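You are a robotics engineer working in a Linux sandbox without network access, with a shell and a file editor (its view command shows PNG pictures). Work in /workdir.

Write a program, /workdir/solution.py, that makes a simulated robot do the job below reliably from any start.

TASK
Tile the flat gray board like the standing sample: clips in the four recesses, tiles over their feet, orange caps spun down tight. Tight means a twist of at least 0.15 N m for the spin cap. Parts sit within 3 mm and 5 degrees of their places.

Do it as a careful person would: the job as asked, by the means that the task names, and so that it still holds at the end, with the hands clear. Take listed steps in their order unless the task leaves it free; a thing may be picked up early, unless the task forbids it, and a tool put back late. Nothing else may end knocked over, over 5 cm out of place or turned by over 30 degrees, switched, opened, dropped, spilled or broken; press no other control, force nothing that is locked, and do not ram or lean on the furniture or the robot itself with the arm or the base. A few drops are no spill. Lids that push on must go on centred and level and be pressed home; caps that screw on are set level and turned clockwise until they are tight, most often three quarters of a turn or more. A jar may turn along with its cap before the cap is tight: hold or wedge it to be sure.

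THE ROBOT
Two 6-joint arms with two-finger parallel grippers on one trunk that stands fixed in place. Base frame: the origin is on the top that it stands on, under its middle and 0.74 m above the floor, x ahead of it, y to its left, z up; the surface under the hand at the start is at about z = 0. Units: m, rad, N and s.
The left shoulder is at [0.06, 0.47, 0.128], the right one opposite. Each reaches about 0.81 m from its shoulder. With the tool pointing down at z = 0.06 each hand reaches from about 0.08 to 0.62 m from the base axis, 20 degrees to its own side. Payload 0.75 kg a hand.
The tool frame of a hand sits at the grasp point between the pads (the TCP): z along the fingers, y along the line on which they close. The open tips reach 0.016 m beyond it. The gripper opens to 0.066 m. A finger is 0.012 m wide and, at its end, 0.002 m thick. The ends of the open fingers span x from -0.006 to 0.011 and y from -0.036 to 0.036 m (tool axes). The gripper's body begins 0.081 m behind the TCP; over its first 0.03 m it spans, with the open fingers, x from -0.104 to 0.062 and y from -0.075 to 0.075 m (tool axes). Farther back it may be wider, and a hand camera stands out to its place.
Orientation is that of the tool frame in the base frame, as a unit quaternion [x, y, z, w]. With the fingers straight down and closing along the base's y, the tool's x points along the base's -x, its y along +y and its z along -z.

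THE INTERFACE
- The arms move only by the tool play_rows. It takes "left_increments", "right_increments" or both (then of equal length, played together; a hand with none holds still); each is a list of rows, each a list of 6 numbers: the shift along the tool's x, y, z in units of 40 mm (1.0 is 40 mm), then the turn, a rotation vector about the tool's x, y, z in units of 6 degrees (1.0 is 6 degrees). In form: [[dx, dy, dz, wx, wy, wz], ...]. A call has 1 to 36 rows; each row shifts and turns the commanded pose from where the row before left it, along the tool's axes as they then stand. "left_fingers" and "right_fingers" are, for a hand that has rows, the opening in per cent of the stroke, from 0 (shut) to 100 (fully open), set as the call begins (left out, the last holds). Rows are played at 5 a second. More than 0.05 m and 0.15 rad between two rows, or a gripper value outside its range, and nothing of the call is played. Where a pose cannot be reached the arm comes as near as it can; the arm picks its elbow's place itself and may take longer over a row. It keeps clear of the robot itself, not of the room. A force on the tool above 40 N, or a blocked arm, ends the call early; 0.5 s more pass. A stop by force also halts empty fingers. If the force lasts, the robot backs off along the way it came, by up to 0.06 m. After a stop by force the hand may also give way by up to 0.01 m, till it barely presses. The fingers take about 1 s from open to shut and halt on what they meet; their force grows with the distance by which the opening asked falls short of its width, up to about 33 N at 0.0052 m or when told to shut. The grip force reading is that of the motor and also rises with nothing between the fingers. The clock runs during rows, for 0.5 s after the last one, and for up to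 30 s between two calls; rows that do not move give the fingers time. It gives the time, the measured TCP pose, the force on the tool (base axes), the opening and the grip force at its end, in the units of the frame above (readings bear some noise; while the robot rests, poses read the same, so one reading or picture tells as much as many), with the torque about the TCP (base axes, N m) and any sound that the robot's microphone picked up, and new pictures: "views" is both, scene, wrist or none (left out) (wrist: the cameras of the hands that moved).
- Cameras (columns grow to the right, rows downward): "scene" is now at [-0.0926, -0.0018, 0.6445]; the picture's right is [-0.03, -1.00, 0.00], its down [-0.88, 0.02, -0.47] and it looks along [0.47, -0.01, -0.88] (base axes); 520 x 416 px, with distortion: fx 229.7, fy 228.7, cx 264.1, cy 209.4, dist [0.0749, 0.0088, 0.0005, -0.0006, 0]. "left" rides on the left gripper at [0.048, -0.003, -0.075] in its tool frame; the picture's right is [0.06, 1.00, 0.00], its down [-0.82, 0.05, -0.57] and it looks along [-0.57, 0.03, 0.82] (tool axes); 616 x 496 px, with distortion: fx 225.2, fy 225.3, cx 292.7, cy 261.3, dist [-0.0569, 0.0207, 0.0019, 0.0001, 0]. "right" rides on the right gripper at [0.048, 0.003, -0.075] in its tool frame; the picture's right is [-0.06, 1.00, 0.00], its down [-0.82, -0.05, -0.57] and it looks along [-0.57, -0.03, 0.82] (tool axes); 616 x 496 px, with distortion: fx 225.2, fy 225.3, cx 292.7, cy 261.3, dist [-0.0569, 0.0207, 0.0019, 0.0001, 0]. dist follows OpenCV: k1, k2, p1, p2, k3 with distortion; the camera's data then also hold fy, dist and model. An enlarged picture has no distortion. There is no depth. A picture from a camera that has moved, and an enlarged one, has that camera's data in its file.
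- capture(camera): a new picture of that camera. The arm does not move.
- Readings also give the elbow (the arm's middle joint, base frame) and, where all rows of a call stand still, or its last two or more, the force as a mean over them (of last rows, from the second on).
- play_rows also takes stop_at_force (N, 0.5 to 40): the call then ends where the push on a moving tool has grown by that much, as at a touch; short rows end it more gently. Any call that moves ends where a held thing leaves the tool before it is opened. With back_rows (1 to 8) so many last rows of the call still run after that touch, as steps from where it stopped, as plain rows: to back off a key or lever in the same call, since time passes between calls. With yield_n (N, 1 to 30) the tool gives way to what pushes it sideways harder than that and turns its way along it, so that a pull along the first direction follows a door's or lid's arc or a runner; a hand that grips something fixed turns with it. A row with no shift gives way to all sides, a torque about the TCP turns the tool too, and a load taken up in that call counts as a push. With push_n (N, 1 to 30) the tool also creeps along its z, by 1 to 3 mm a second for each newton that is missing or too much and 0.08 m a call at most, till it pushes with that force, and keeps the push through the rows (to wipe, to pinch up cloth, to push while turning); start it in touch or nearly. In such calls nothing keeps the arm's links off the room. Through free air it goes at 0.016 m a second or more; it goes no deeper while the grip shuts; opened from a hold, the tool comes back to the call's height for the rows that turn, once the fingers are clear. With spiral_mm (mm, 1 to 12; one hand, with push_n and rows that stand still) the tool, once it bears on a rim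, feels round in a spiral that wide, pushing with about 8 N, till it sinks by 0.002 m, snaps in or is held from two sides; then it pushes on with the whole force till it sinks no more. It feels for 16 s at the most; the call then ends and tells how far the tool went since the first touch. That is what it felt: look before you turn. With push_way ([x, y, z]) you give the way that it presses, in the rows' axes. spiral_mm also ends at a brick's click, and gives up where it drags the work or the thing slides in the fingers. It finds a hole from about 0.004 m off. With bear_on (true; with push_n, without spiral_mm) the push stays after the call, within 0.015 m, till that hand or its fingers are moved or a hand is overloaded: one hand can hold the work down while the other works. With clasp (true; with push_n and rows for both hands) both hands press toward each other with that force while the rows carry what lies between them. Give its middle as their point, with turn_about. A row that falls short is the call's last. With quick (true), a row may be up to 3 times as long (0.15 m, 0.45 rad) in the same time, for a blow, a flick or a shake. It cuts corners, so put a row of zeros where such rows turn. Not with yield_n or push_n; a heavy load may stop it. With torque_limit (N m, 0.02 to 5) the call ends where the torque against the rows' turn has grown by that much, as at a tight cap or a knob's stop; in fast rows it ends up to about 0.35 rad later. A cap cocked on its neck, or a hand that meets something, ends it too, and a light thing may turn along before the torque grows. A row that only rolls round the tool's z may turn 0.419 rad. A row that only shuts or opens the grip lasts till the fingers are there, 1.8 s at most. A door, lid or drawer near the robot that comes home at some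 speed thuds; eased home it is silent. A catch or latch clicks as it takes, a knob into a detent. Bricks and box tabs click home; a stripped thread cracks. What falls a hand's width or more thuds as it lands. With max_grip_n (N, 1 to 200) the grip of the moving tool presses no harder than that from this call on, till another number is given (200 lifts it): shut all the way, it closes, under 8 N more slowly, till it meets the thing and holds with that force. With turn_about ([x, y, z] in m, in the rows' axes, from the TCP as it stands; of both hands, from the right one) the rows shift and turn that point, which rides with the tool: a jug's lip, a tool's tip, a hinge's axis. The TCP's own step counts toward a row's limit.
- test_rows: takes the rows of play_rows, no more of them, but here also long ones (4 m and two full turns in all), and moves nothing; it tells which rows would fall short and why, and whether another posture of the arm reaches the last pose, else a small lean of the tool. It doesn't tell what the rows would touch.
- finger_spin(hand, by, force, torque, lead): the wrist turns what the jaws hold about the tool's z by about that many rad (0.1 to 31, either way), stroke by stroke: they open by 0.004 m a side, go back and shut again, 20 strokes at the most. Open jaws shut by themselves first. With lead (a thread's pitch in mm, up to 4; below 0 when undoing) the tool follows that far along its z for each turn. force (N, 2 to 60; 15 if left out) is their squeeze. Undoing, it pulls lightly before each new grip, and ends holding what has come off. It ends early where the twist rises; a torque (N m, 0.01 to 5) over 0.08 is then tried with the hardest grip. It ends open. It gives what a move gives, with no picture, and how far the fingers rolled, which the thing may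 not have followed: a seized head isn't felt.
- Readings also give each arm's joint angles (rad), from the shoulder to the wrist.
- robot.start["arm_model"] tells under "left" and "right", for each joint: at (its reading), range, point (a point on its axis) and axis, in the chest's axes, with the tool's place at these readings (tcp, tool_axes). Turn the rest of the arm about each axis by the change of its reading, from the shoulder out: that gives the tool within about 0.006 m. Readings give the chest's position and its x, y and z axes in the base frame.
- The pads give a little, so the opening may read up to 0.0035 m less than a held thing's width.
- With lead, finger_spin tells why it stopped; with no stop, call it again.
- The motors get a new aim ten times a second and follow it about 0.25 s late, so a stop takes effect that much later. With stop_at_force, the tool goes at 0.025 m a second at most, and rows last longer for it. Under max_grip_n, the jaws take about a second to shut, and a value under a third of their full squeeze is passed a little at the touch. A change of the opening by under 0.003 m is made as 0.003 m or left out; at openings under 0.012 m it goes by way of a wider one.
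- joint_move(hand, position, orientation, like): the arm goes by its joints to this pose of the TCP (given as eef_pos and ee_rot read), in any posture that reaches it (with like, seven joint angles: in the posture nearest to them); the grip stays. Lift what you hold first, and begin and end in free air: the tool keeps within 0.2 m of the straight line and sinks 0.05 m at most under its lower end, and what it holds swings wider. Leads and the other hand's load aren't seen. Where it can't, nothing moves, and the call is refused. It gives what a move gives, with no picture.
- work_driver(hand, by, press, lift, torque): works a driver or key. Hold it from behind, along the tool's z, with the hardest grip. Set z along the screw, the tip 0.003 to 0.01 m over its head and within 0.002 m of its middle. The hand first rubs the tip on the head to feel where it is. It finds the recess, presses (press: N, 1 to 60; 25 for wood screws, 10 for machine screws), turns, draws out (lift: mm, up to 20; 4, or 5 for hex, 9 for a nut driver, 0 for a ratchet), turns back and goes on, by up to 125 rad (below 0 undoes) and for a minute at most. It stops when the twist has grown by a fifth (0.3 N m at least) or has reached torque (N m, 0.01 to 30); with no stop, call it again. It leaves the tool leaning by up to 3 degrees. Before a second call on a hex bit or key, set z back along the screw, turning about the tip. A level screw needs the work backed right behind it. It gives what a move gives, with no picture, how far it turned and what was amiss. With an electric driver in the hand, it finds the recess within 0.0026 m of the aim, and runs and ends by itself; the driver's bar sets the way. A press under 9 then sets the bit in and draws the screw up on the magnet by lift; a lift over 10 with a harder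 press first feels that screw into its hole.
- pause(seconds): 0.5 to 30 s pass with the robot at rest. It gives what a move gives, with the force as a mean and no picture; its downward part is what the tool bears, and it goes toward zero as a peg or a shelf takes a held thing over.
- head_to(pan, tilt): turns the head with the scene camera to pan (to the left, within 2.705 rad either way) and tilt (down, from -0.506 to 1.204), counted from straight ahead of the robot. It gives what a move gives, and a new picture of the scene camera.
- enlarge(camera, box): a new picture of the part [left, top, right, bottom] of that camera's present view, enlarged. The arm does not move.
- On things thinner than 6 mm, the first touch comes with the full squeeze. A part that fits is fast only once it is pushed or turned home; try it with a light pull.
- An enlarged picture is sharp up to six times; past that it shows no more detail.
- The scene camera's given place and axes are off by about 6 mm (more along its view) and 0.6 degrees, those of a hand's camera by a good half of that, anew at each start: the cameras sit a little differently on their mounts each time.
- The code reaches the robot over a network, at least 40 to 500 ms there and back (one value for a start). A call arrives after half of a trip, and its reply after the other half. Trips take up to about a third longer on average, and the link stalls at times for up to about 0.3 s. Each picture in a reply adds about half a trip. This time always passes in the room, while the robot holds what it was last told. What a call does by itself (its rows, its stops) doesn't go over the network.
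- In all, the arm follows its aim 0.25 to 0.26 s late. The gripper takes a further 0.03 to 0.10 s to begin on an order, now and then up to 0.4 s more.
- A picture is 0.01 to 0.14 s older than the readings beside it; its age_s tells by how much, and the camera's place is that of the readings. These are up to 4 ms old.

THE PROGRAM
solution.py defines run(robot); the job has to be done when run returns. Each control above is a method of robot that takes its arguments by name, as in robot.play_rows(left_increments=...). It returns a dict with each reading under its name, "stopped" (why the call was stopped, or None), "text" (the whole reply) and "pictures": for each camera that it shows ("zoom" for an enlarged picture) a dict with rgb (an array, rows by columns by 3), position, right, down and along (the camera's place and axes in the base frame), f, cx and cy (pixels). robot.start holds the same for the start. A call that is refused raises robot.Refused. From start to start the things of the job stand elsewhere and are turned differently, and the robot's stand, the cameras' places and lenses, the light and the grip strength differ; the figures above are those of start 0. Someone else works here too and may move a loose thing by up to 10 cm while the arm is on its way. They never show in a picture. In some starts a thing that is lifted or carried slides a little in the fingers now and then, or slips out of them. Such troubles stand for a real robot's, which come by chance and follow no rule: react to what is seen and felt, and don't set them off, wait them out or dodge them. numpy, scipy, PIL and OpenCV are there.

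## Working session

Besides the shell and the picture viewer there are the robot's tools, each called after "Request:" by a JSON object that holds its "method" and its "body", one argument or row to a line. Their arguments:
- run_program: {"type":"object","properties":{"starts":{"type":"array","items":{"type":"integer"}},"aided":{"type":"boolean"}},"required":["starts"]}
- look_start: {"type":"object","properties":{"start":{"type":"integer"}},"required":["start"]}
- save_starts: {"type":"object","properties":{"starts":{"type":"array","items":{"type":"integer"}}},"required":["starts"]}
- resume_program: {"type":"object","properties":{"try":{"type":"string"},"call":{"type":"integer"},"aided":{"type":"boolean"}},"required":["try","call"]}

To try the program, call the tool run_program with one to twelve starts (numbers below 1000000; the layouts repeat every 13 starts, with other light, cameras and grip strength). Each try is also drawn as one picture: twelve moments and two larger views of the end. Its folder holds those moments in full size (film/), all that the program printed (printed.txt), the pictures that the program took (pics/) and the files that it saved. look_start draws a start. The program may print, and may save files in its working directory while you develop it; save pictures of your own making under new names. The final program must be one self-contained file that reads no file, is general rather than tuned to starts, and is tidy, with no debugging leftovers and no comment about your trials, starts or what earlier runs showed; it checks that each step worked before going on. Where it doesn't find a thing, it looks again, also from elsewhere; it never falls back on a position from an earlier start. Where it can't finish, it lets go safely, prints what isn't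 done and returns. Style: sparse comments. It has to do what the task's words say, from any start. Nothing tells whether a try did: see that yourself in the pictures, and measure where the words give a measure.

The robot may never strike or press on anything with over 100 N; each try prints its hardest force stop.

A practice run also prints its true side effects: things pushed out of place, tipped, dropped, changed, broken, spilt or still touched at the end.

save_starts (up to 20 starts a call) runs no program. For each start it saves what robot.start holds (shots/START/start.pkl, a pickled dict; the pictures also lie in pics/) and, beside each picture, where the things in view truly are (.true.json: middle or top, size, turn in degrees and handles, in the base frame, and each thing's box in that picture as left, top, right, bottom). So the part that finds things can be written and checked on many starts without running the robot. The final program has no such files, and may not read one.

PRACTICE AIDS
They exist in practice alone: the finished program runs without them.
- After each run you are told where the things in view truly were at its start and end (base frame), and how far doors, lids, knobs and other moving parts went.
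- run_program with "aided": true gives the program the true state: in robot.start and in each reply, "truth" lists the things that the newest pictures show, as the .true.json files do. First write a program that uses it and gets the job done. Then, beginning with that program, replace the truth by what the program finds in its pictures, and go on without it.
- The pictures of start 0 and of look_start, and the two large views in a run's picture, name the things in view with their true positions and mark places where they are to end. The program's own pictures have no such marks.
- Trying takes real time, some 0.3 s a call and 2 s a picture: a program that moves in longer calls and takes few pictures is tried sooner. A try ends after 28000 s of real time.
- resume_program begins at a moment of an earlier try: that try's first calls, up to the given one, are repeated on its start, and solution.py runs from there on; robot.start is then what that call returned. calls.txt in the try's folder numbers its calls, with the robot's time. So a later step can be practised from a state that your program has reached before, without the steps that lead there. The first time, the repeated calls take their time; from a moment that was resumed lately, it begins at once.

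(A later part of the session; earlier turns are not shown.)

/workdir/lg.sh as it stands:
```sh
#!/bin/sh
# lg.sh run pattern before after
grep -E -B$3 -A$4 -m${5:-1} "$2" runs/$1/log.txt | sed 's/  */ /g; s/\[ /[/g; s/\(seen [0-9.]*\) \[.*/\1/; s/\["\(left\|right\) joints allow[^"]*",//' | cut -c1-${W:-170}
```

Request:
{"method": "run_program", "body": {
  "starts": [2,5,8,1,3,7,9,12],
  "aided": true
}}

```text
start 2: the program ran to its end; ended at 1780 s after 1218 calls; force stops 0; side effects: none; picture: runs/024_start2/film.png
truly, at the start (base frame, m): red half tile middle [0.195, -0.383, 0.005], turned 105.0 degrees; yellow half tile middle [0.247, -0.134, 0.005], turned 1.0 degrees; white long tile middle [0.079, 0.264, 0.005], turned -5.0 degrees; white long tile middle [0.485, 0.396, 0.005], turned -84.0 degrees; leveling clip middle [0.183, 0.132, 0.022], turned -47.0 degrees; leveling clip middle [0.351, -0.07, 0.022], turned 120.0 degrees; leveling clip middle [0.352, -0.124, 0.022], turned 101.0 degrees; leveling clip middle [0.641, -0.268, 0.022], turned -7.0 degrees; spin cap middle [0.453, 0.045, 0.013], turned 152.0 degrees; spin cap middle [0.111, -0.111, 0.013], turned 0.0 degrees; spin cap middle [0.593, -0.132, 0.013], turned 104.0 degrees; spin cap middle [0.476, -0.276, 0.013], turned -14.0 degrees; green half tile middle [0.255, -0.215, 0.005], turned 0.0 degrees; grey long tile middle [0.325, 0.41, 0.005], turned -90.0 degrees
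truly, at the end (base frame, m): red half tile middle [0.32, 0.161, 0.021], turned -90.0 degrees; yellow half tile middle [0.319, 0.039, 0.021], turned 89.0 degrees; white long tile middle [0.254, 0.1, 0.021], turned -89.0 degrees; white long tile middle [0.382, 0.1, 0.021], turned -91.0 degrees; leveling clip middle [0.35, 0.17, 0.035], turned -92.0 degrees; leveling clip middle [0.288, 0.17, 0.035], turned 90.0 degrees; leveling clip middle [0.35, 0.03, 0.035], turned 89.0 degrees; leveling clip middle [0.288, 0.029, 0.035], turned 89.0 degrees; spin cap middle [0.35, 0.03, 0.039], turned -40.0 degrees; spin cap middle [0.35, 0.17, 0.039], turned 16.0 degrees; spin cap middle [0.288, 0.17, 0.039], turned 121.0 degrees; spin cap middle [0.288, 0.029, 0.039], turned -21.0 degrees; grey long tile middle [0.325, 0.41, 0.005], turned -90.0 degrees; green half tile middle [0.255, -0.215, 0.005], turned 0.0 degrees
displaced white
c758 lay_long no white part can be got at
c873 lay_long no white part can be got at
c991 lay_long no white part can be got at
c1104 lay_long no white part can be got at
c1216 lay_long no white part can be got at
left 1

start 5: the program ran to its end; ended at 1087 s after 641 calls; force stops 0; side effects: none; picture: runs/024_start5/film.png
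truly, at the start (base frame, m): red half tile middle [0.337, -0.486, 0.005], turned 1.0 degrees; yellow half tile middle [0.16, -0.263, 0.005], turned -17.0 degrees; white long tile middle [0.108, 0.257, 0.005], turned -17.0 degrees; white long tile middle [0.528, 0.323, 0.005], turned -35.0 degrees; leveling clip middle [0.191, 0.109, 0.022], turned -177.0 degrees; leveling clip middle [0.399, -0.147, 0.022], turned -174.0 degrees; leveling clip middle [0.122, -0.058, 0.022], turned -81.0 degrees; leveling clip middle [0.331, -0.578, 0.022], turned -35.0 degrees; spin cap middle [0.356, -0.263, 0.013], turned 161.0 degrees; spin cap middle [0.531, -0.475, 0.013], turned -27.0 degrees; spin cap middle [0.513, -0.276, 0.013], turned -14.0 degrees; spin cap middle [0.555, -0.385, 0.013], turned -126.0 degrees; grey long tile middle [0.275, 0.26, 0.005], turned -90.0 degrees; green half tile middle [0.205, -0.365, 0.005], turned 0.0 degrees
truly, at the end (base frame, m): red half tile middle [0.27, 0.011, 0.021], turned -91.0 degrees; yellow half tile middle [0.27, -0.111, 0.021], turned 89.0 degrees; white long tile middle [0.208, -0.049, 0.021], turned -90.0 degrees; white long tile middle [0.332, -0.051, 0.021], turned -90.0 degrees; leveling clip middle [0.24, -0.12, 0.035], turned -93.0 degrees; leveling clip middle [0.302, -0.119, 0.035], turned 89.0 degrees; leveling clip middle [0.301, 0.02, 0.035], turned -93.0 degrees; leveling clip middle [0.24, 0.02, 0.035], turned 86.0 degrees; spin cap middle [0.302, -0.119, 0.039], turned -179.0 degrees; spin cap middle [0.301, 0.02, 0.039], turned 79.0 degrees; spin cap middle [0.24, 0.02, 0.039], turned 113.0 degrees; spin cap middle [0.24, -0.12, 0.039], turned -84.0 degrees; green half tile middle [0.205, -0.365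, 0.005], turned 0.0 degrees; grey long tile middle [0.275, 0.26, 0.005], turned -90.0 degrees
left 0

start 8: the program ran to its end; ended at 1018 s after 654 calls; force stops 0; side effects: none; picture: runs/024_start8/film.png
truly, at the start (base frame, m): red half tile middle [0.412, -0.433, 0.005], turned 163.0 degrees; yellow half tile middle [0.137, -0.089, 0.005], turned 31.0 degrees; white long tile middle [0.225, 0.411, 0.005], turned 93.0 degrees; white long tile middle [0.49, 0.394, 0.005], turned -32.0 degrees; leveling clip middle [0.496, -0.208, 0.022], turned 130.0 degrees; leveling clip middle [0.376, -0.269, 0.022], turned 55.0 degrees; leveling clip middle [0.555, -0.304, 0.022], turned -20.0 degrees; leveling clip middle [0.268, -0.292, 0.022], turned -171.0 degrees; spin cap middle [0.436, -0.146, 0.013], turned 150.0 degrees; spin cap middle [0.459, 0.019, 0.013], turned -1.0 degrees; spin cap middle [0.255, -0.075, 0.013], turned 124.0 degrees; spin cap middle [0.528, -0.112, 0.013], turned -137.0 degrees; green half tile middle [0.255, -0.215, 0.005], turned 0.0 degrees; grey long tile middle [0.325, 0.41, 0.005], turned -90.0 degrees
truly, at the end (base frame, m): red half tile middle [0.32, 0.162, 0.021], turned -90.0 degrees; yellow half tile middle [0.32, 0.04, 0.021], turned 89.0 degrees; white long tile middle [0.258, 0.1, 0.021], turned 90.0 degrees; white long tile middle [0.382, 0.1, 0.021], turned -91.0 degrees; leveling clip middle [0.352, 0.169, 0.035], turned -91.0 degrees; leveling clip middle [0.289, 0.17, 0.035], turned -94.0 degrees; leveling clip middle [0.289, 0.03, 0.035], turned 87.0 degrees; leveling clip middle [0.35, 0.03, 0.035], turned -92.0 degrees; spin cap middle [0.289, 0.03, 0.039], turned -157.0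 degrees; spin cap middle [0.289, 0.17, 0.039], turned -72.0 degrees; spin cap middle [0.352, 0.169, 0.039], turned 135.0 degrees; spin cap middle [0.35, 0.03, 0.039], turned 148.0 degrees; grey long tile middle [0.325, 0.41, 0.005], turned -90.0 degrees; green half tile middle [0.255, -0.215, 0.005], turned 0.0 degrees
left 0

start 1: the program ran to its end; ended at 977 s after 618 calls; force stops 0; side effects: none; picture: runs/024_start1/film.png
truly, at the start (base frame, m): red half tile middle [0.376, -0.382, 0.005], turned -105.0 degrees; yellow half tile middle [0.202, -0.225, 0.005], turned 10.0 degrees; white long tile middle [0.114, 0.221, 0.005], turned -115.0 degrees; white long tile middle [0.521, 0.301, 0.005], turned -118.0 degrees; leveling clip middle [0.373, -0.153, 0.022], turned -91.0 degrees; leveling clip middle [0.463, -0.083, 0.022], turned 103.0 degrees; leveling clip middle [0.317, -0.199, 0.022], turned 124.0 degrees; leveling clip middle [0.41, -0.199, 0.022], turned 118.0 degrees; spin cap middle [0.563, -0.229, 0.013], turned -165.0 degrees; spin cap middle [0.183, -0.034, 0.013], turned -14.0 degrees; spin cap middle [0.42, -0.262, 0.013], turned 47.0 degrees; spin cap middle [0.456, -0.481, 0.013], turned 101.0 degrees; green half tile middle [0.255, -0.315, 0.005], turned 0.0 degrees; grey long tile middle [0.325, 0.31, 0.005], turned -90.0 degrees
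truly, at the end (base frame, m): red half tile middle [0.32, 0.06, 0.021], turned 90.0 degrees; yellow half tile middle [0.319, -0.061, 0.021], turned 89.0 degrees; white long tile middle [0.381, 0.0, 0.021], turned -90.0 degrees; white long tile middle [0.258, 0.0, 0.021], turned 89.0 degrees; leveling clip middle [0.351, 0.07, 0.035], turned 88.0 degrees; leveling clip middle [0.289, -0.07, 0.035], turned -93.0 degrees; leveling clip middle [0.289, 0.07, 0.035], turned 87.0 degrees; leveling clip middle [0.351, -0.07, 0.035], turned 87.0 degrees; spin cap middle [0.289, 0.07, 0.039], turned -173.0 degrees; spin cap middle [0.351, 0.07, 0.039], turned -92.0 degrees; spin cap middle [0.289, -0.07, 0.039], turned 61.0 degrees; spin cap middle [0.351, -0.07, 0.039], turned 157.0 degrees; grey long tile middle [0.325, 0.31, 0.005], turned -90.0 degrees; green half tile middle [0.255, -0.315, 0.005], turned 0.0 degrees
c445 cap_clip a cap part is no longer in its place
left 0

start 3: the program ran to its end; ended at 1058 s after 592 calls; force stops 0; side effects: none; picture: runs/024_start3/film.png
truly, at the start (base frame, m): red half tile middle [0.458, -0.479, 0.005], turned 93.0 degrees; yellow half tile middle [0.299, -0.293, 0.005], turned -18.0 degrees; white long tile middle [0.168, 0.152, 0.005], turned 91.0 degrees; white long tile middle [0.494, 0.208, 0.005], turned -114.0 degrees; leveling clip middle [0.179, -0.266, 0.022], turned 40.0 degrees; leveling clip middle [0.074, -0.293, 0.022], turned -167.0 degrees; leveling clip middle [0.329, -0.489, 0.022], turned -118.0 degrees; leveling clip middle [0.426, -0.57, 0.022], turned -86.0 degrees; spin cap middle [0.476, 0.005, 0.013], turned -16.0 degrees; spin cap middle [0.468, -0.29, 0.013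], turned -28.0 degrees; spin cap middle [0.467, -0.172, 0.013], turned -179.0 degrees; spin cap middle [0.298, -0.62, 0.013], turned -140.0 degrees; green half tile middle [0.255, -0.415, 0.005], turned 0.0 degrees; grey long tile middle [0.325, 0.21, 0.005], turned -90.0 degrees
truly, at the end (base frame, m): red half tile middle [0.319, -0.039, 0.021], turned 90.0 degrees; yellow half tile middle [0.319, -0.161, 0.021], turned 90.0 degrees; white long tile middle [0.381, -0.1, 0.021], turned 89.0 degrees; white long tile middle [0.321, -0.077, 0.031], turned -91.0 degrees; leveling clip middle [0.352, -0.031, 0.035], turned 90.0 degrees; leveling clip middle [0.288, -0.171, 0.035], turned -90.0 degrees; leveling clip middle [0.288, -0.031, 0.035], turned -90.0 degrees; leveling clip middle [0.35, -0.169, 0.035], turned 89.0 degrees; spin cap middle [0.476, 0.005, 0.013], turned -16.0 degrees; spin cap middle [0.468, -0.29, 0.013], turned -28.0 degrees; spin cap middle [0.467, -0.172, 0.013], turned -179.0 degrees; spin cap middle [0.298, -0.62, 0.013], turned -140.0 degrees; green half tile middle [0.255, -0.415, 0.005], turned 0.0 degrees; grey long tile middle [0.325, 0.21, 0.005], turned -90.0 degrees
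c286 lay_long the left hand did not get through its move
displaced red
displaced yellow
c332 lay_half no red part can be got at
displaced clip
displaced clip
c375 seat_clip no clip part can be got at
c418 seat_clip no clip part can be got at
c461 seat_clip no clip part can be got at
c504 seat_clip no clip part can be got at
c547 seat_clip no clip part can be got at
left 9

start 7: the program ran to its end; ended at 1226 s after 691 calls; force stops 0; side effects: none; picture: runs/024_start7/film.png
truly, at the start (base frame, m): red half tile middle [0.28, -0.43, 0.005], turned -162.0 degrees; yellow half tile middle [0.271, -0.208, 0.005], turned 59.0 degrees; white long tile middle [0.049, 0.227, 0.005], turned -47.0 degrees; white long tile middle [0.506, 0.225, 0.005], turned 7.0 degrees; leveling clip middle [0.457, 0.031, 0.022], turned -59.0 degrees; leveling clip middle [0.493, -0.442, 0.022], turned 169.0 degrees; leveling clip middle [0.54, -0.353, 0.022], turned -164.0 degrees; leveling clip middle [0.465, -0.141, 0.022], turned 35.0 degrees; spin cap middle [0.456, 0.11, 0.013], turned -51.0 degrees; spin cap middle [0.131, -0.059, 0.013], turned -137.0 degrees; spin cap middle [0.66, -0.375, 0.013], turned -176.0 degrees; spin cap middle [0.474, -0.268, 0.013], turned 95.0 degrees; green half tile middle [0.255, -0.315, 0.005], turned 0.0 degrees; grey long tile middle [0.325, 0.31, 0.005], turned -90.0 degrees
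truly, at the end (base frame, m): red half tile middle [0.319, 0.062, 0.021], turned 90.0 degrees; yellow half tile middle [0.319, -0.06, 0.021], turned 90.0 degrees; white long tile middle [0.38, 0.0, 0.021], turned -90.0 degrees; white long tile middle [0.257, 0.0, 0.021], turned 90.0 degrees; leveling clip middle [0.35, 0.071, 0.035], turned -90.0 degrees; leveling clip middle [0.35, -0.071, 0.035], turned -90.0 degrees; leveling clip middle [0.288, 0.07, 0.035], turned -90.0 degrees; leveling clip middle [0.288, -0.071, 0.035], turned 90.0 degrees; spin cap middle [0.456, 0.11, 0.013], turned -51.0 degrees; spin cap middle [0.131, -0.059, 0.013], turned -137.0 degrees; spin cap middle [0.66, -0.375, 0.013], turned -176.0 degrees; spin cap middle [0.474, -0.268, 0.013], turned 95.0 degrees; green half tile middle [0.255, -0.315, 0.005], turned 0.0 degrees; grey long tile middle [0.325, 0.31, 0.005], turned -90.0 degrees
c122 seat_clip a clip part is no longer in its place
displaced red
c432 lay_half no red part can be got at
displaced clip
displaced clip
c474 seat_clip no clip part can be got at
c517 seat_clip no clip part can be got at
c560 seat_clip no clip part can be got at
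c603 seat_clip no clip part can be got at
c646 seat_clip no clip part can be got at
left 7

start 9: the program ran to its end; ended at 1027 s after 610 calls; force stops 0; side effects: none; picture: runs/024_start9/film.png
truly, at the start (base frame, m): red half tile middle [0.285, -0.409, 0.005], turned 178.0 degrees; yellow half tile middle [0.195, -0.218, 0.005], turned -21.0 degrees; white long tile middle [0.129, 0.287, 0.005], turned 13.0 degrees; white long tile middle [0.443, 0.362, 0.005], turned -69.0 degrees; leveling clip middle [0.183, -0.085, 0.022], turned -45.0 degrees; leveling clip middle [0.427, -0.554, 0.022], turned 167.0 degrees; leveling clip middle [0.523, -0.419, 0.022], turned 124.0 degrees; leveling clip middle [0.451, -0.334, 0.022], turned -116.0 degrees; spin cap middle [0.454, 0.071, 0.013], turned -120.0 degrees; spin cap middle [0.356, -0.192, 0.013], turned 72.0 degrees; spin cap middle [0.451, -0.185, 0.013], turned 147.0 degrees; spin cap middle [0.453, -0.272, 0.013], turned 71.0 degrees; green half tile middle [0.255, -0.315, 0.005], turned 0.0 degrees; grey long tile middle [0.325, 0.31, 0.005], turned -90.0 degrees
truly, at the end (base frame, m): red half tile middle [0.319, 0.061, 0.021], turned -90.0 degrees; yellow half tile middle [0.32, -0.061, 0.021], turned 90.0 degrees; white long tile middle [0.259, 0.0, 0.021], turned -90.0 degrees; white long tile middle [0.38, 0.001, 0.021], turned -90.0 degrees; leveling clip middle [0.35, 0.071, 0.035], turned -90.0 degrees; leveling clip middle [0.289, 0.069, 0.035], turned 90.0 degrees; leveling clip middle [0.289, -0.07, 0.035], turned -90.0 degrees; leveling clip middle [0.35, -0.07, 0.035], turned -90.0 degrees; spin cap middle [0.454, 0.071, 0.013], turned -120.0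 degrees; spin cap middle [0.356, -0.192, 0.013], turned 72.0 degrees; spin cap middle [0.451, -0.185, 0.013], turned 147.0 degrees; spin cap middle [0.453, -0.272, 0.013], turned 71.0 degrees; grey long tile middle [0.325, 0.31, 0.005], turned -90.0 degrees; green half tile middle [0.255, -0.315, 0.005], turned 0.0 degrees
c71 seat_clip the right hand did not get through its move
c148 lay_half the right hand did not get through its move
displaced yellow
displaced red
c351 lay_half no red part can be got at
displaced clip
displaced clip
displaced clip
displaced clip
c393 seat_clip no clip part can be got at
c436 seat_clip no clip part can be got at
c479 seat_clip no clip part can be got at
c522 seat_clip no clip part can be got at
c565 seat_clip no clip part can be got at
left 10

start 12: the program ran to its end; ended at 880 s after 561 calls; force stops 0; side effects: none; picture: runs/024_start12/film.png
truly, at the start (base frame, m): red half tile middle [0.274, -0.429, 0.005], turned -179.0 degrees; yellow half tile middle [0.234, -0.219, 0.005], turned -7.0 degrees; white long tile middle [0.086, 0.243, 0.005], turned 119.0 degrees; white long tile middle [0.534, 0.35, 0.005], turned 158.0 degrees; leveling clip middle [0.18, -0.068, 0.022], turned -139.0 degrees; leveling clip middle [0.397, -0.179, 0.022], turned 136.0 degrees; leveling clip middle [0.346, -0.243, 0.022], turned 3.0 degrees; leveling clip middle [0.561, -0.264, 0.022], turned 160.0 degrees; spin cap middle [0.401, -0.412, 0.013], turned 122.0 degrees; spin cap middle [0.46, -0.118, 0.013], turned -19.0 degrees; spin cap middle [0.474, -0.178, 0.013], turned 99.0 degrees; spin cap middle [0.556, -0.358, 0.013], turned -110.0 degrees; green half tile middle [0.255, -0.315, 0.005],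 turned 0.0 degrees; grey long tile middle [0.325, 0.31, 0.005], turned -90.0 degrees
truly, at the end (base frame, m): red half tile middle [0.319, 0.061, 0.021], turned 91.0 degrees; yellow half tile middle [0.319, -0.062, 0.021], turned 90.0 degrees; white long tile middle [0.108, 0.165, 0.005], turned 119.0 degrees; white long tile middle [0.38, 0.0, 0.021], turned 90.0 degrees; leveling clip middle [0.35, 0.071, 0.035], turned -90.0 degrees; leveling clip middle [0.288, -0.071, 0.035], turned -90.0 degrees; leveling clip middle [0.288, 0.071, 0.035], turned 90.0 degrees; spin cap middle [0.401, -0.412, 0.013], turned 122.0 degrees; spin cap middle [0.46, -0.118, 0.013], turned -19.0 degrees; spin cap middle [0.474, -0.178, 0.013], turned 99.0 degrees; spin cap middle [0.556, -0.358, 0.013], turned -110.0 degrees; green half tile middle [0.255, -0.315, 0.005], turned 0.0 degrees; grey long tile middle [0.325, 0.31, 0.005], turned -90.0 degrees
c290 lay_long a white part is no longer in its place
displaced red
c302 lay_half no red part can be got at
displaced clip
c344 seat_clip no clip part can be got at
c387 seat_clip no clip part can be got at
c430 seat_clip no clip part can be got at
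c473 seat_clip no clip part can be got at
c516 seat_clip no clip part can be got at
left 7
```

```bash
cd /workdir; for s in 2 3 7 9 12; do echo == $s; grep -E "inspect|DISPL" runs/024_start$s/log.txt | sed 's/  */ /g' | head -24 | cut -c1-120; done
```

```text
== 2
 inspect clip [30.81 70.18] yaw -0.3 share 0.96 n 53 colour 0.94
 inspect clip [ 30.38 -70.51] yaw -0.3 share 0.93 n 52 colour 0.94
 inspect clip [-31.59 70.84] yaw -0.1 share 1.00 n 50 colour 0.94
 inspect clip [-31.81 -70.31] yaw 0.2 share 1.00 n 51 colour 0.94
 inspect white [-62.81 0.34] yaw -0.2 share 0.98 n 175 colour 0.97
 inspect white [59.78 0.78] yaw 0.0 share 1.00 n 179 colour 0.97
#64 inspect red [-0.66 60.59] yaw -0.1 share 0.79 n 77 colour 0.98
#65 inspect yellow [ -1.07 -60.39] yaw -0.2 share 0.77 n 75 colour 0.99
 inspect cap [-31.68 70.19] yaw 29.4 share 0.98 n 61 colour 0.89
 inspect cap [ 30.19 -69.66] yaw 0.1 share 1.00 n 62 colour 0.89
 inspect cap [-30.94 -70.2 ] yaw -0.2 share 1.00 n 62 colour 0.88
 inspect cap [31.09 69.87] yaw 30.1 share 0.82 n 50 colour 0.87
 inspect white [-65.34 0.4 ] yaw 1.1 share 0.98 n 167 colour 0.97
 DISPLACED white
 inspect white [62.28 0.53] yaw -0.6 share 0.93 n 158 colour 0.97
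#118 inspect red [ 0.25 60.95] yaw -0.2 share 0.76 n 68 colour 0.97
#119 inspect yellow [ -0.6 -60.21] yaw -1.1 share 0.78 n 69 colour 0.99
 inspect cap [-31.78 70.2 ] yaw 29.4 share 1.00 n 62 colour 0.89
 inspect cap [ 29.95 -69.68] yaw 0.1 share 1.00 n 62 colour 0.89
 inspect cap [-31.33 -70.22] yaw -0.2 share 1.00 n 62 colour 0.88
 inspect cap [30.87 69.9 ] yaw 30.1 share 0.80 n 49 colour 0.87
 inspect white [62.02 0.53] yaw -0.7 share 0.93 n 158 colour 0.97
#132 inspect red [-0. 60.99] yaw -0.3 share 0.75 n 66 colour 0.97
#133 inspect yellow [ -0.94 -60.21] yaw -1.2 share 0.78 n 69 colour 0.99
== 3
 inspect clip [30.54 69.37] yaw 0.1 share 0.95 n 53 colour 0.95
 inspect clip [-31.42 -70.9 ] yaw 0.1 share 1.00 n 48 colour 0.92
 inspect clip [-31.69 69.16] yaw 0.1 share 1.00 n 50 colour 0.95
 inspect clip [ 31.13 -69.32] yaw 0.4 share 1.00 n 52 colour 0.92
#58 inspect white [61.39 0.18] yaw -0.8 share 0.68 n 121 colour 0.97
#59 inspect red [-0.47 60.99] yaw 0.0 share 0.30 n 29 colour 0.03
 DISPLACED red
#60 inspect yellow [ -0.9 -61.75] yaw -0.2 share 0.56 n 54 colour 0.22
 DISPLACED yellow
#61 inspect clip [31.39 69.33] yaw 0.3 share 0.21 n 12 colour 0.15
 DISPLACED clip
#62 inspect clip [-31.93 -70.63] yaw 0.3 share 0.78 n 38 colour 0.72
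#63 inspect clip [-31.91 69.24] yaw 0.3 share 0.74 n 37 colour 0.73
#64 inspect clip [ 29.96 -69.06] yaw 0.3 share 0.22 n 12 colour 0.15
 DISPLACED clip
#65 inspect white [61.4 0.18] yaw -0.8 share 0.61 n 123 colour 0.93
#66 inspect clip [-31.92 -70.67] yaw 0.2 share 0.80 n 39 colour 0.72
#67 inspect clip [-31.91 69.18] yaw 0.1 share 0.76 n 37 colour 0.73
#68 inspect white [61.39 0.18] yaw -0.8 share 0.62 n 124 colour 0.93
#69 inspect clip [-31.93 -70.62] yaw 0.4 share 0.80 n 39 colour 0.72
#70 inspect clip [-31.91 69.17] yaw 0.1 share 0.76 n 37 colour 0.73
#71 inspect white [61.4 0.19] yaw -0.8 share 0.61 n 122 colour 0.93
#72 inspect clip [-31.92 -70.68] yaw 0.2 share 0.78 n 38 colour 0.72
#73 inspect clip [-31.91 69.23] yaw 0.3 share 0.74 n 37 colour 0.73
== 7
 inspect clip [30.97 70.71] yaw 0.1 share 1.00 n 56 colour 0.94
#18 inspect clip [-31.19 70.1 ] yaw 0.1 share 0.78 n 39 colour 0.94
 inspect clip [ 29.83 -70.68] yaw 0.1 share 0.93 n 52 colour 0.92
 inspect clip [30.96 70.7 ] yaw 0.2 share 1.00 n 56 colour 0.94
#24 inspect clip [-31.2 70.07] yaw 0.1 share 0.74 n 37 colour 0.94
 inspect clip [ 29.82 -70.68] yaw 0.1 share 0.93 n 52 colour 0.92
 inspect clip [-31.78 -70.57] yaw -0.1 share 0.96 n 48 colour 0.92
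#63 inspect white [-63.31 0.14] yaw -0.2 share 0.59 n 106 colour 0.97
#64 inspect white [59.78 -0.15] yaw 0.0 share 0.64 n 116 colour 0.95
#65 inspect red [ 1.71 60.6 ] yaw 0.0 share 0.50 n 49 colour 0.96
 DISPLACED red
#66 inspect yellow [ -1.7 -60.58] yaw 0.2 share 0.80 n 78 colour 0.99
#79 inspect clip [29.31 70.66] yaw -0.2 share 0.25 n 14 colour 0.21
 DISPLACED clip
#80 inspect clip [-31.69 69.72] yaw -0.6 share 0.18 n 9 colour 0.20
 DISPLACED clip
#81 inspect white [-63.24 0.15] yaw -0.3 share 0.74 n 139 colour 0.97
 inspect white [59.54 -0.16] yaw 0.2 share 0.85 n 162 colour 0.93
#82 inspect yellow [ -1.71 -60.57] yaw 0.2 share 0.80 n 78 colour 0.99
#83 inspect white [-63.24 0.14] yaw -0.3 share 0.71 n 134 colour 0.97
 inspect white [59.53 -0.14] yaw 0.2 share 0.85 n 161 colour 0.93
#84 inspect yellow [ -1.7 -60.57] yaw 0.2 share 0.80 n 78 colour 0.99
#85 inspect white [-63.24 0.13] yaw -0.3 share 0.73 n 138 colour 0.97
 inspect white [59.56 -0.16] yaw 0.2 share 0.85 n 160 colour 0.93
== 9
 inspect clip [31.16 70.47] yaw 0.3 share 0.96 n 55 colour 0.96
 inspect clip [31.16 70.38] yaw 0.3 share 0.96 n 55 colour 0.96
 inspect clip [ 31.21 -70.33] yaw -0.1 share 1.00 n 58 colour 0.96
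 inspect clip [-31.04 -70.09] yaw -0.1 share 1.00 n 52 colour 0.96
 inspect clip [-31.83 69.21] yaw 0.1 share 0.98 n 51 colour 0.93
 inspect clip [31.16 70.38] yaw 0.3 share 0.96 n 55 colour 0.96
 inspect clip [ 31.21 -70.33] yaw -0.1 share 1.00 n 58 colour 0.96
 inspect clip [-31.05 -70.09] yaw -0.1 share 1.00 n 52 colour 0.96
 inspect clip [-31.84 69.21] yaw 0.1 share 0.98 n 51 colour 0.93
 inspect white [59.62 0.84] yaw 0.0 share 0.98 n 176 colour 0.97
 inspect white [-61.47 0.31] yaw 0.0 share 1.00 n 179 colour 0.97
#65 inspect yellow [ 1.93 -61.61] yaw -0.0 share 0.49 n 48 colour 0.96
 DISPLACED yellow
#66 inspect red [-0.68 60.67] yaw -0.0 share 0.51 n 50 colour 0.98
 DISPLACED red
#67 inspect clip [29.34 70.57] yaw -0.1 share 0.29 n 16 colour 0.22
 DISPLACED clip
#68 inspect clip [ 29.51 -69.82] yaw -0.1 share 0.25 n 14 colour 0.21
 DISPLACED clip
#69 inspect clip [-30.86 -69.86] yaw 0.9 share 0.20 n 10 colour 0.20
 DISPLACED clip
 inspect white [59.41 0.84] yaw 0.0 share 0.94 n 188 colour 0.93
 inspect white [-61.41 0.31] yaw 0.1 share 1.00 n 190 colour 0.97
#70 inspect clip [-30.81 68.51] yaw -0.6 share 0.18 n 9 colour 0.21
== 12
 inspect clip [30.55 70.81] yaw 0.1 share 1.00 n 57 colour 0.94
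 inspect clip [-31.64 70.52] yaw -0.2 share 1.00 n 50 colour 0.93
 inspect clip [-31.7 -70.58] yaw -0.2 share 1.00 n 50 colour 0.93
 inspect clip [ 30.8 -70.28] yaw 0.4 share 1.00 n 56 colour 0.95
 inspect white [60.09 0.54] yaw 0.0 share 0.96 n 170 colour 0.97
#54 inspect red [ 0.5 61.09] yaw 0.8 share 0.51 n 49 colour 0.97
 DISPLACED red
#55 inspect yellow [ -1.16 -61.25] yaw -0.2 share 0.79 n 76 colour 0.99
#56 inspect clip [29.57 70.75] yaw -0.2 share 0.27 n 15 colour 0.21
 DISPLACED clip
#57 inspect clip [-31.74 70.44] yaw -0.8 share 0.76 n 38 colour 0.72
 inspect white [59.92 0.54] yaw 0.1 share 0.94 n 177 colour 0.95
#58 inspect yellow [ -1.16 -61.24] yaw -0.2 share 0.79 n 76 colour 0.99
#59 inspect clip [-31.74 70.48] yaw -0.7 share 0.74 n 37 colour 0.72
 inspect white [59.92 0.54] yaw 0.1 share 0.93 n 176 colour 0.95
#60 inspect yellow [ -1.16 -61.24] yaw -0.2 share 0.79 n 76 colour 0.99
#61 inspect clip [-31.74 70.5 ] yaw -0.7 share 0.78 n 39 colour 0.72
 inspect white [59.92 0.54] yaw 0.1 share 0.93 n 176 colour 0.95
#62 inspect yellow [ -1.16 -61.25] yaw -0.2 share 0.79 n 76 colour 0.99
#63 inspect clip [-31.74 70.45] yaw -0.8 share 0.74 n 37 colour 0.72
 inspect white [59.92 0.54] yaw 0.1 share 0.93 n 176 colour 0.95
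#64 inspect yellow [ -1.16 -61.24] yaw -0.2 share 0.79 n 76 colour 0.99
#65 inspect clip [-31.74 70.47] yaw -0.7 share 0.74 n 37 colour 0.72
 inspect white [59.92 0.54] yaw 0.1 share 0.93 n 176 colour 0.95
```

```bash
cd /workdir; cat mont.py; python3 mont.py tmp/m.jpg runs/024_start2/v118.jpg runs/024_start7/v065.jpg runs/024_start9/v065.jpg runs/024_start3/v059.jpg runs/024_start12/v054.jpg runs/024_start7/v063.jpg 2>&1 | tail -1
```

```text
import sys,cv2,numpy as np
def mont(files,out,cols=2,w=640):
    ims=[]
    for f in files:
        im=cv2.imread(f) if isinstance(f,str) else f
        im=cv2.resize(im,(w,int(im.shape[0]*w/im.shape[1])),interpolation=cv2.INTER_AREA if im.shape[1]>w else cv2.INTER_CUBIC)
        if isinstance(f,str): cv2.putText(im,f.split('/')[-1][:-4],(4,16),0,0.55,(0,255,0),1)
        ims.append(im)
    H=max(i.shape[0] for i in ims)
    ims=[np.pad(i,((0,H-i.shape[0]),(0,0),(0,0))) for i in ims]
    while len(ims)%cols: ims.append(ims[0]*0)
    cv2.imwrite(out,np.vstack([np.hstack(ims[i:i+cols]) for i in range(0,len(ims),cols)]))
if __name__=='__main__':
    mont(sys.argv[3:],'/workdir/tmp/m.png',int(sys.argv[1]),int(sys.argv[2]))
ValueError: invalid literal for int() with base 10: 'tmp/m.jpg'
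```

```bash
cd /workdir; python3 mont.py 3 520 runs/024_start2/v118.jpg runs/024_start7/v065.jpg runs/024_start9/v065.jpg runs/024_start3/v059.jpg runs/024_start12/v054.jpg runs/024_start7/v063.jpg
```

```text
(no output)
```

View /workdir/tmp/m.png

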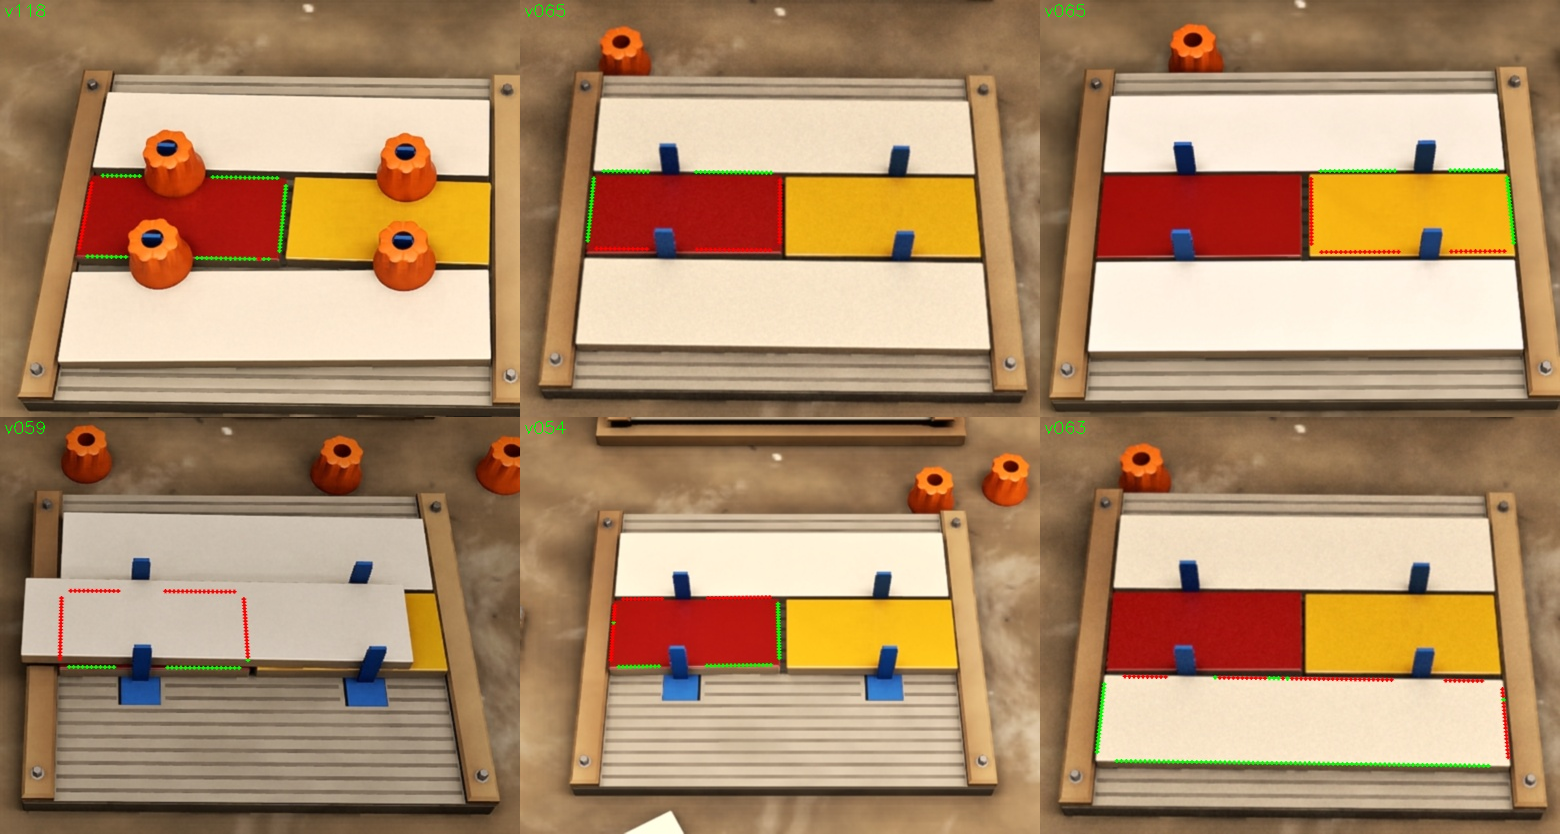

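```bash
cd /workdir; ./lg.sh 024_start3 "TROUBLE" 16 14; echo; ./lg.sh 024_start9 "TROUBLE" 7 3 2
```

```text
#52 lengthwise [0. 0.58 0. -0. 0. 0. ] y -0.80 share 1.00 n 48
 TRUTH white [71. -1. 21.] yaw 0 tilt 0 [0.016, 0.026] {} est [71.58 -0.8 16. ] -0.3
 beside r c269 t 356.4 [103.06 -1.52 18.2 ] [-1.52 -0.72 -1.3 -0.46 0.22 0.17] F [1.1 -0.1 0.6] w 66.0 
 pushed r c270 t 357.9 [94.32 -5.61 16.62] [3.62 -4.81 -2.88 -0.58 0.06 -0.51] F [6.4 4.7 1.1] w 66.0 
 pushed r c271 t 358.7 [90.34 -3.89 16.64] [-0.36 -3.1 -2.86 -0.39 0.72 -0.19] F [2.5 0.8 -0.6] w 66.0 
#53 sight white False [-1.64 0.02 0.47 0.02 0.12 -0.18] share 1.00 n 139 colour 0.92 seen 0.44
#54 lengthwise [-0. 0.96 0. -0. 0. -0. ] y 0.19 share 1.00 n 48
 TRUTH white [61. 0. 21.] yaw 0 tilt 0 [0.016, 0.026] {} est [60.37 0.19 16. ] -0.5
CHECKPOINT 275 360.9 cpu 23
 STEP lay_long white -0.062 0
 fetch white [173.25 307.82 0. ] left direct [-73.83 0. 16. ] lean -14 y 0 cost 4.0
#55 sight white False [-0.5 -1.52 0.76 0.28 0.05 -0.11] share 1.00 n 152 colour 0.59 seen 0.50
#56 sight white False [0.18 0.23 -0.12 0.01 -0.02 0.13] share 1.00 n 149 colour 0.26 seen 0.50
 grasp l c281 t 374.3 [173.2 308.75 3.86] [-0.87 -0.12 -0.73 0.07 0.2 -0.29] F [1. -0.2 0.4] w 66.0 
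#57 sight white True [-0.1 -0.2 -0.4 0.11 0. 0. ] share 0.89 n 119 colour 0.00 seen 0.00
 !! c286 play_rows stopped in row 17 (left hand): the held thing left the tool; the commanded pose is now the measured one  'stopped in row 17 (left hand): the held thing
 TROUBLE the left hand did not get through its move
CHECKPOINT 286 383.2 cpu 23
#58 inspect white [61.39 0.18] yaw -0.8 share 0.68 n 121 colour 0.97
#59 inspect red [-0.47 60.99] yaw 0.0 share 0.30 n 29 colour 0.03
 DISPLACED red
#60 inspect yellow [-0.9 -61.75] yaw -0.2 share 0.56 n 54 colour 0.22
 DISPLACED yellow
 found white [6.02 23.81 16. ] -1
CHECKPOINT 332 475.4 cpu 46
 STEP lay_half red 0 0.061
 TROUBLE no red part can be got at
CHECKPOINT 332 475.4 cpu 46
#61 inspect clip [31.39 69.33] yaw 0.3 share 0.21 n 12 colour 0.15
 DISPLACED clip
#62 inspect clip [-31.93 -70.63] yaw 0.3 share 0.78 n 38 colour 0.72

CHECKPOINT 63 156.7 cpu 18
 STEP seat_clip clip -0.031 0.07
 fetch clip [107.61 -555.07 -0. ] right direct [-31.3 70. 13.6] lean 7 y 0 cost 2.3
#6 sight clip False [2.46 2.36 -1.25 -0.25 -0.13 -3.06] share 1.00 n 64 colour 0.99 seen 1.00
#7 sight clip False [-0.15 -0.2 0.28 -0.12 -0.28 -0.01] share 1.00 n 68 colour 0.99 seen 1.00
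 grasp r c69 t 169.1 [104.68 -552.01 23.16] [-1.02 0.54 1.41 0.03 -0.19 0.03] F [-0.2 -0.8 0.6] w 40.0 
 !! c71 play_rows stopped in row 5 (right hand): the held thing left the tool; the commanded pose is now the measured one  'stopped in row 5 (right hand): the held thing 
 TROUBLE the right hand did not get through its move
CHECKPOINT 71 172.9 cpu 18
 inspect clip [31.16 70.47] yaw 0.3 share 0.96 n 55 colour 0.96
 found clip [125.34 -555.39 -0. ] 71
--
CHECKPOINT 140 269.3 cpu 20
 STEP lay_half red 0 0.061
 fetch red [-34.32 -408.74 0. ] right direct [-0.16 60.5 16. ] lean 7 y -17 cost 4.4
#23 sight red False [0.85 1.42 -1.04 -1.05 -0.13 -0.06] share 1.00 n 118 colour 0.49 seen 1.00
#24 sight red False [-0.37 -0.03 0.21 0.07 -0.1 -0.03] share 1.00 n 98 colour 0.52 seen 0.62
 grasp r c146 t 276.7 [-18.66 -408.13 2.52] [0.16 0.67 -0.18 0.23 -0.66 -0.24] F [1.9 0.9 0.5] w 66.0 
 !! c148 play_rows stopped in row 6 (right hand): the held thing left the tool; the commanded pose is now the measured one  'stopped in row 6 (right hand): the held thing
 TROUBLE the right hand did not get through its move
CHECKPOINT 148 280.6 cpu 20
 inspect clip [31.16 70.38] yaw 0.3 share 0.96 n 55 colour 0.96
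 inspect clip [31.21 -70.33] yaw -0.1 share 1.00 n 58 colour 0.96
```

```bash
cd /workdir; grep -E "ALL|STEP|twist|turned|inspect white" runs/024_start2/log.txt | sed 's/  */ /g' | sed -n 8,60p | cut -c1-170
```

```text
 STEP lay_long white -0.062 0
 inspect white [-62.81 0.34] yaw -0.2 share 0.98 n 175 colour 0.97
 inspect white [59.78 0.78] yaw 0.0 share 1.00 n 179 colour 0.97
 STEP cap_clip cap 0.031 0.07
 turned l c325 t 471.0 [28.95 70.86 48.56] F [-0.3 -0.3 2. ] w 25.2 
 turned l c331 t 485.2 [30.42 70.39 45.56] F [-0.2 -0.2 2.2] w 27.2 
 turned l c338 t 500.1 [29.69 70.58 42.94] F [-0.8 -0.9 -0.1] w 26.8 
 turned l c345 t 515.7 [30.24 70.02 42.89] F [-1.1 1.6 0. ] w 25.2 
 turned l c352 t 530.9 [30.32 69.83 41.57] F [-2. 0.6 4.1] w 26.8 
 turned l c361 t 542.0 [30.14 70.79 40.74] F [ 2. -1.9 -0.2] w 27.2 stopped in row 5 (left hand): the torque grew by the amount asked; the commanded pose is now the measu
 twist [-0.3, 0.03, 0.13, 0.2, 0.34, 0.27]
 ALL r(-1,62)0 y(-1,-60)0 w(-62,1)0 w(61,0)-1 c(30,70)-2 c(-32,71)0 c(30,-70)0 c(-32,-70)0
 STEP cap_clip cap -0.031 -0.07
 turned l c403 t 608.5 [-30.62 -69.15 50.13] F [ 1.3 -0.5 2.1] w 27.2 
 turned l c410 t 623.4 [-30.11 -70.34 47.41] F [-1.8 4.7 -0.4] w 25.6 
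 turned l c417 t 638.4 [-30.55 -69.1 46.06] F [-1. 0.4 0.7] w 26.8 
 turned l c427 t 655.7 [-30.08 -69.52 43.64] F [-0.8 2.9 0.5] w 27.2 
 turned l c433 t 670.9 [-30.27 -70.82 42.1 ] F [ 0.3 1.6 -1.1] w 25.2 
 turned l c441 t 680.4 [-30.52 -70.28 41.57] F [-2.4 3.1 0.2] w 26.4 stopped in row 4 (left hand): the torque grew by the amount asked; the commanded pose is now the meas
 twist [-0.17, 0.09, 0.09, 0.17, 0.14, 0.04, 0.11, 0.15, 0.17, 0.22, 0.24, 0.22, 0.26, 0.23, 0.27, 0.24]
 ALL r(0,62)0 y(0,-61)-2 w(-65,0)1 w(62,0)-1 c(30,70)-2 c(-32,71)0 c(30,-70)-1 c(-31,-70)-3
 STEP cap_clip cap 0.031 -0.07
 turned l c497 t 752.0 [ 30.21 -69.01 51.24] F [1. 0.4 2.7] w 25.6 
 turned l c503 t 766.2 [ 30.27 -69.27 48.88] F [-0.1 0. 0.8] w 27.2 
 turned l c512 t 783.0 [ 31.09 -69.91 46.4 ] F [-2.2 2.4 1.4] w 26.0 
 turned l c518 t 797.0 [ 31.7 -69.7 44.69] F [-1.1 1.1 2.1] w 25.6 
 turned l c524 t 811.5 [ 30.32 -69.41 41.55] F [ 1.8 -1.6 1.6] w 27.2 
 turned l c530 t 819.6 [ 30.18 -70.27 41.08] F [ 1.6 -2.8 -1.3] w 25.6 stopped in row 4 (left hand): the torque grew by the amount asked; the commanded pose is now the me
 twist [-0.1, 0.18, 0.28, 0.24, 0.29, 0.28]
 ALL r(0,62)0 y(0,-60)-1 w(-65,0)1 w(62,1)-1 c(30,70)-2 c(-32,71)0 c(30,-70)-2 c(-31,-70)-2
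 STEP cap_clip cap -0.031 0.07
 turned l c587 t 912.8 [-32.01 70.51 49.74] F [ 0.9 -0.6 -0.2] w 27.2 
 turned l c596 t 929.3 [-31.97 71.29 47.65] F [ 0.2 -1.4 -0.2] w 25.2 
 turned l c603 t 944.5 [-30.44 70.07 44.66] F [ 0.5 -0.4 6.6] w 26.8 
 turned l c609 t 958.6 [-31.78 70.67 41.62] F [-0.7 0.8 3.2] w 27.2 
 turned l c619 t 977.3 [-31.85 70.01 39.15] F [-1.6 0.7 3.3] w 25.2 
 turned l c625 t 986.3 [-30.73 71.53 38.23] F [-1.1 0.6 0.2] w 25.2 stopped in row 5 (left hand): the torque grew by the amount asked; the commanded pose is now the measu
 twist [-0.2, 0.08, 0.22, 0.26, 0.25]
 ALL r(0,62)0 y(0,-61)-1 w(-65,0)1 w(63,0)-1 c(31,70)-2 c(-32,70)-1 c(30,-70)-2 c(-31,-70)-2
 inspect white [-65.34 0.4 ] yaw 1.1 share 0.98 n 167 colour 0.97
 inspect white [62.28 0.53] yaw -0.6 share 0.93 n 158 colour 0.97
 STEP lay_long white -0.062 0
 inspect white [62.02 0.53] yaw -0.7 share 0.93 n 158 colour 0.97
 STEP lay_long white -0.062 0
 inspect white [61.9 0.57] yaw -0.6 share 0.98 n 166 colour 0.97
 STEP lay_long white -0.062 0
 inspect white [61.78 0.6 ] yaw -0.6 share 0.99 n 169 colour 0.97
 STEP lay_long white -0.062 0
 inspect white [61.66 0.62] yaw -0.6 share 1.00 n 170 colour 0.97
 STEP lay_long white -0.062 0
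 inspect white [61.58 0.53] yaw -0.5 share 0.94 n 160 colour 0.97
```

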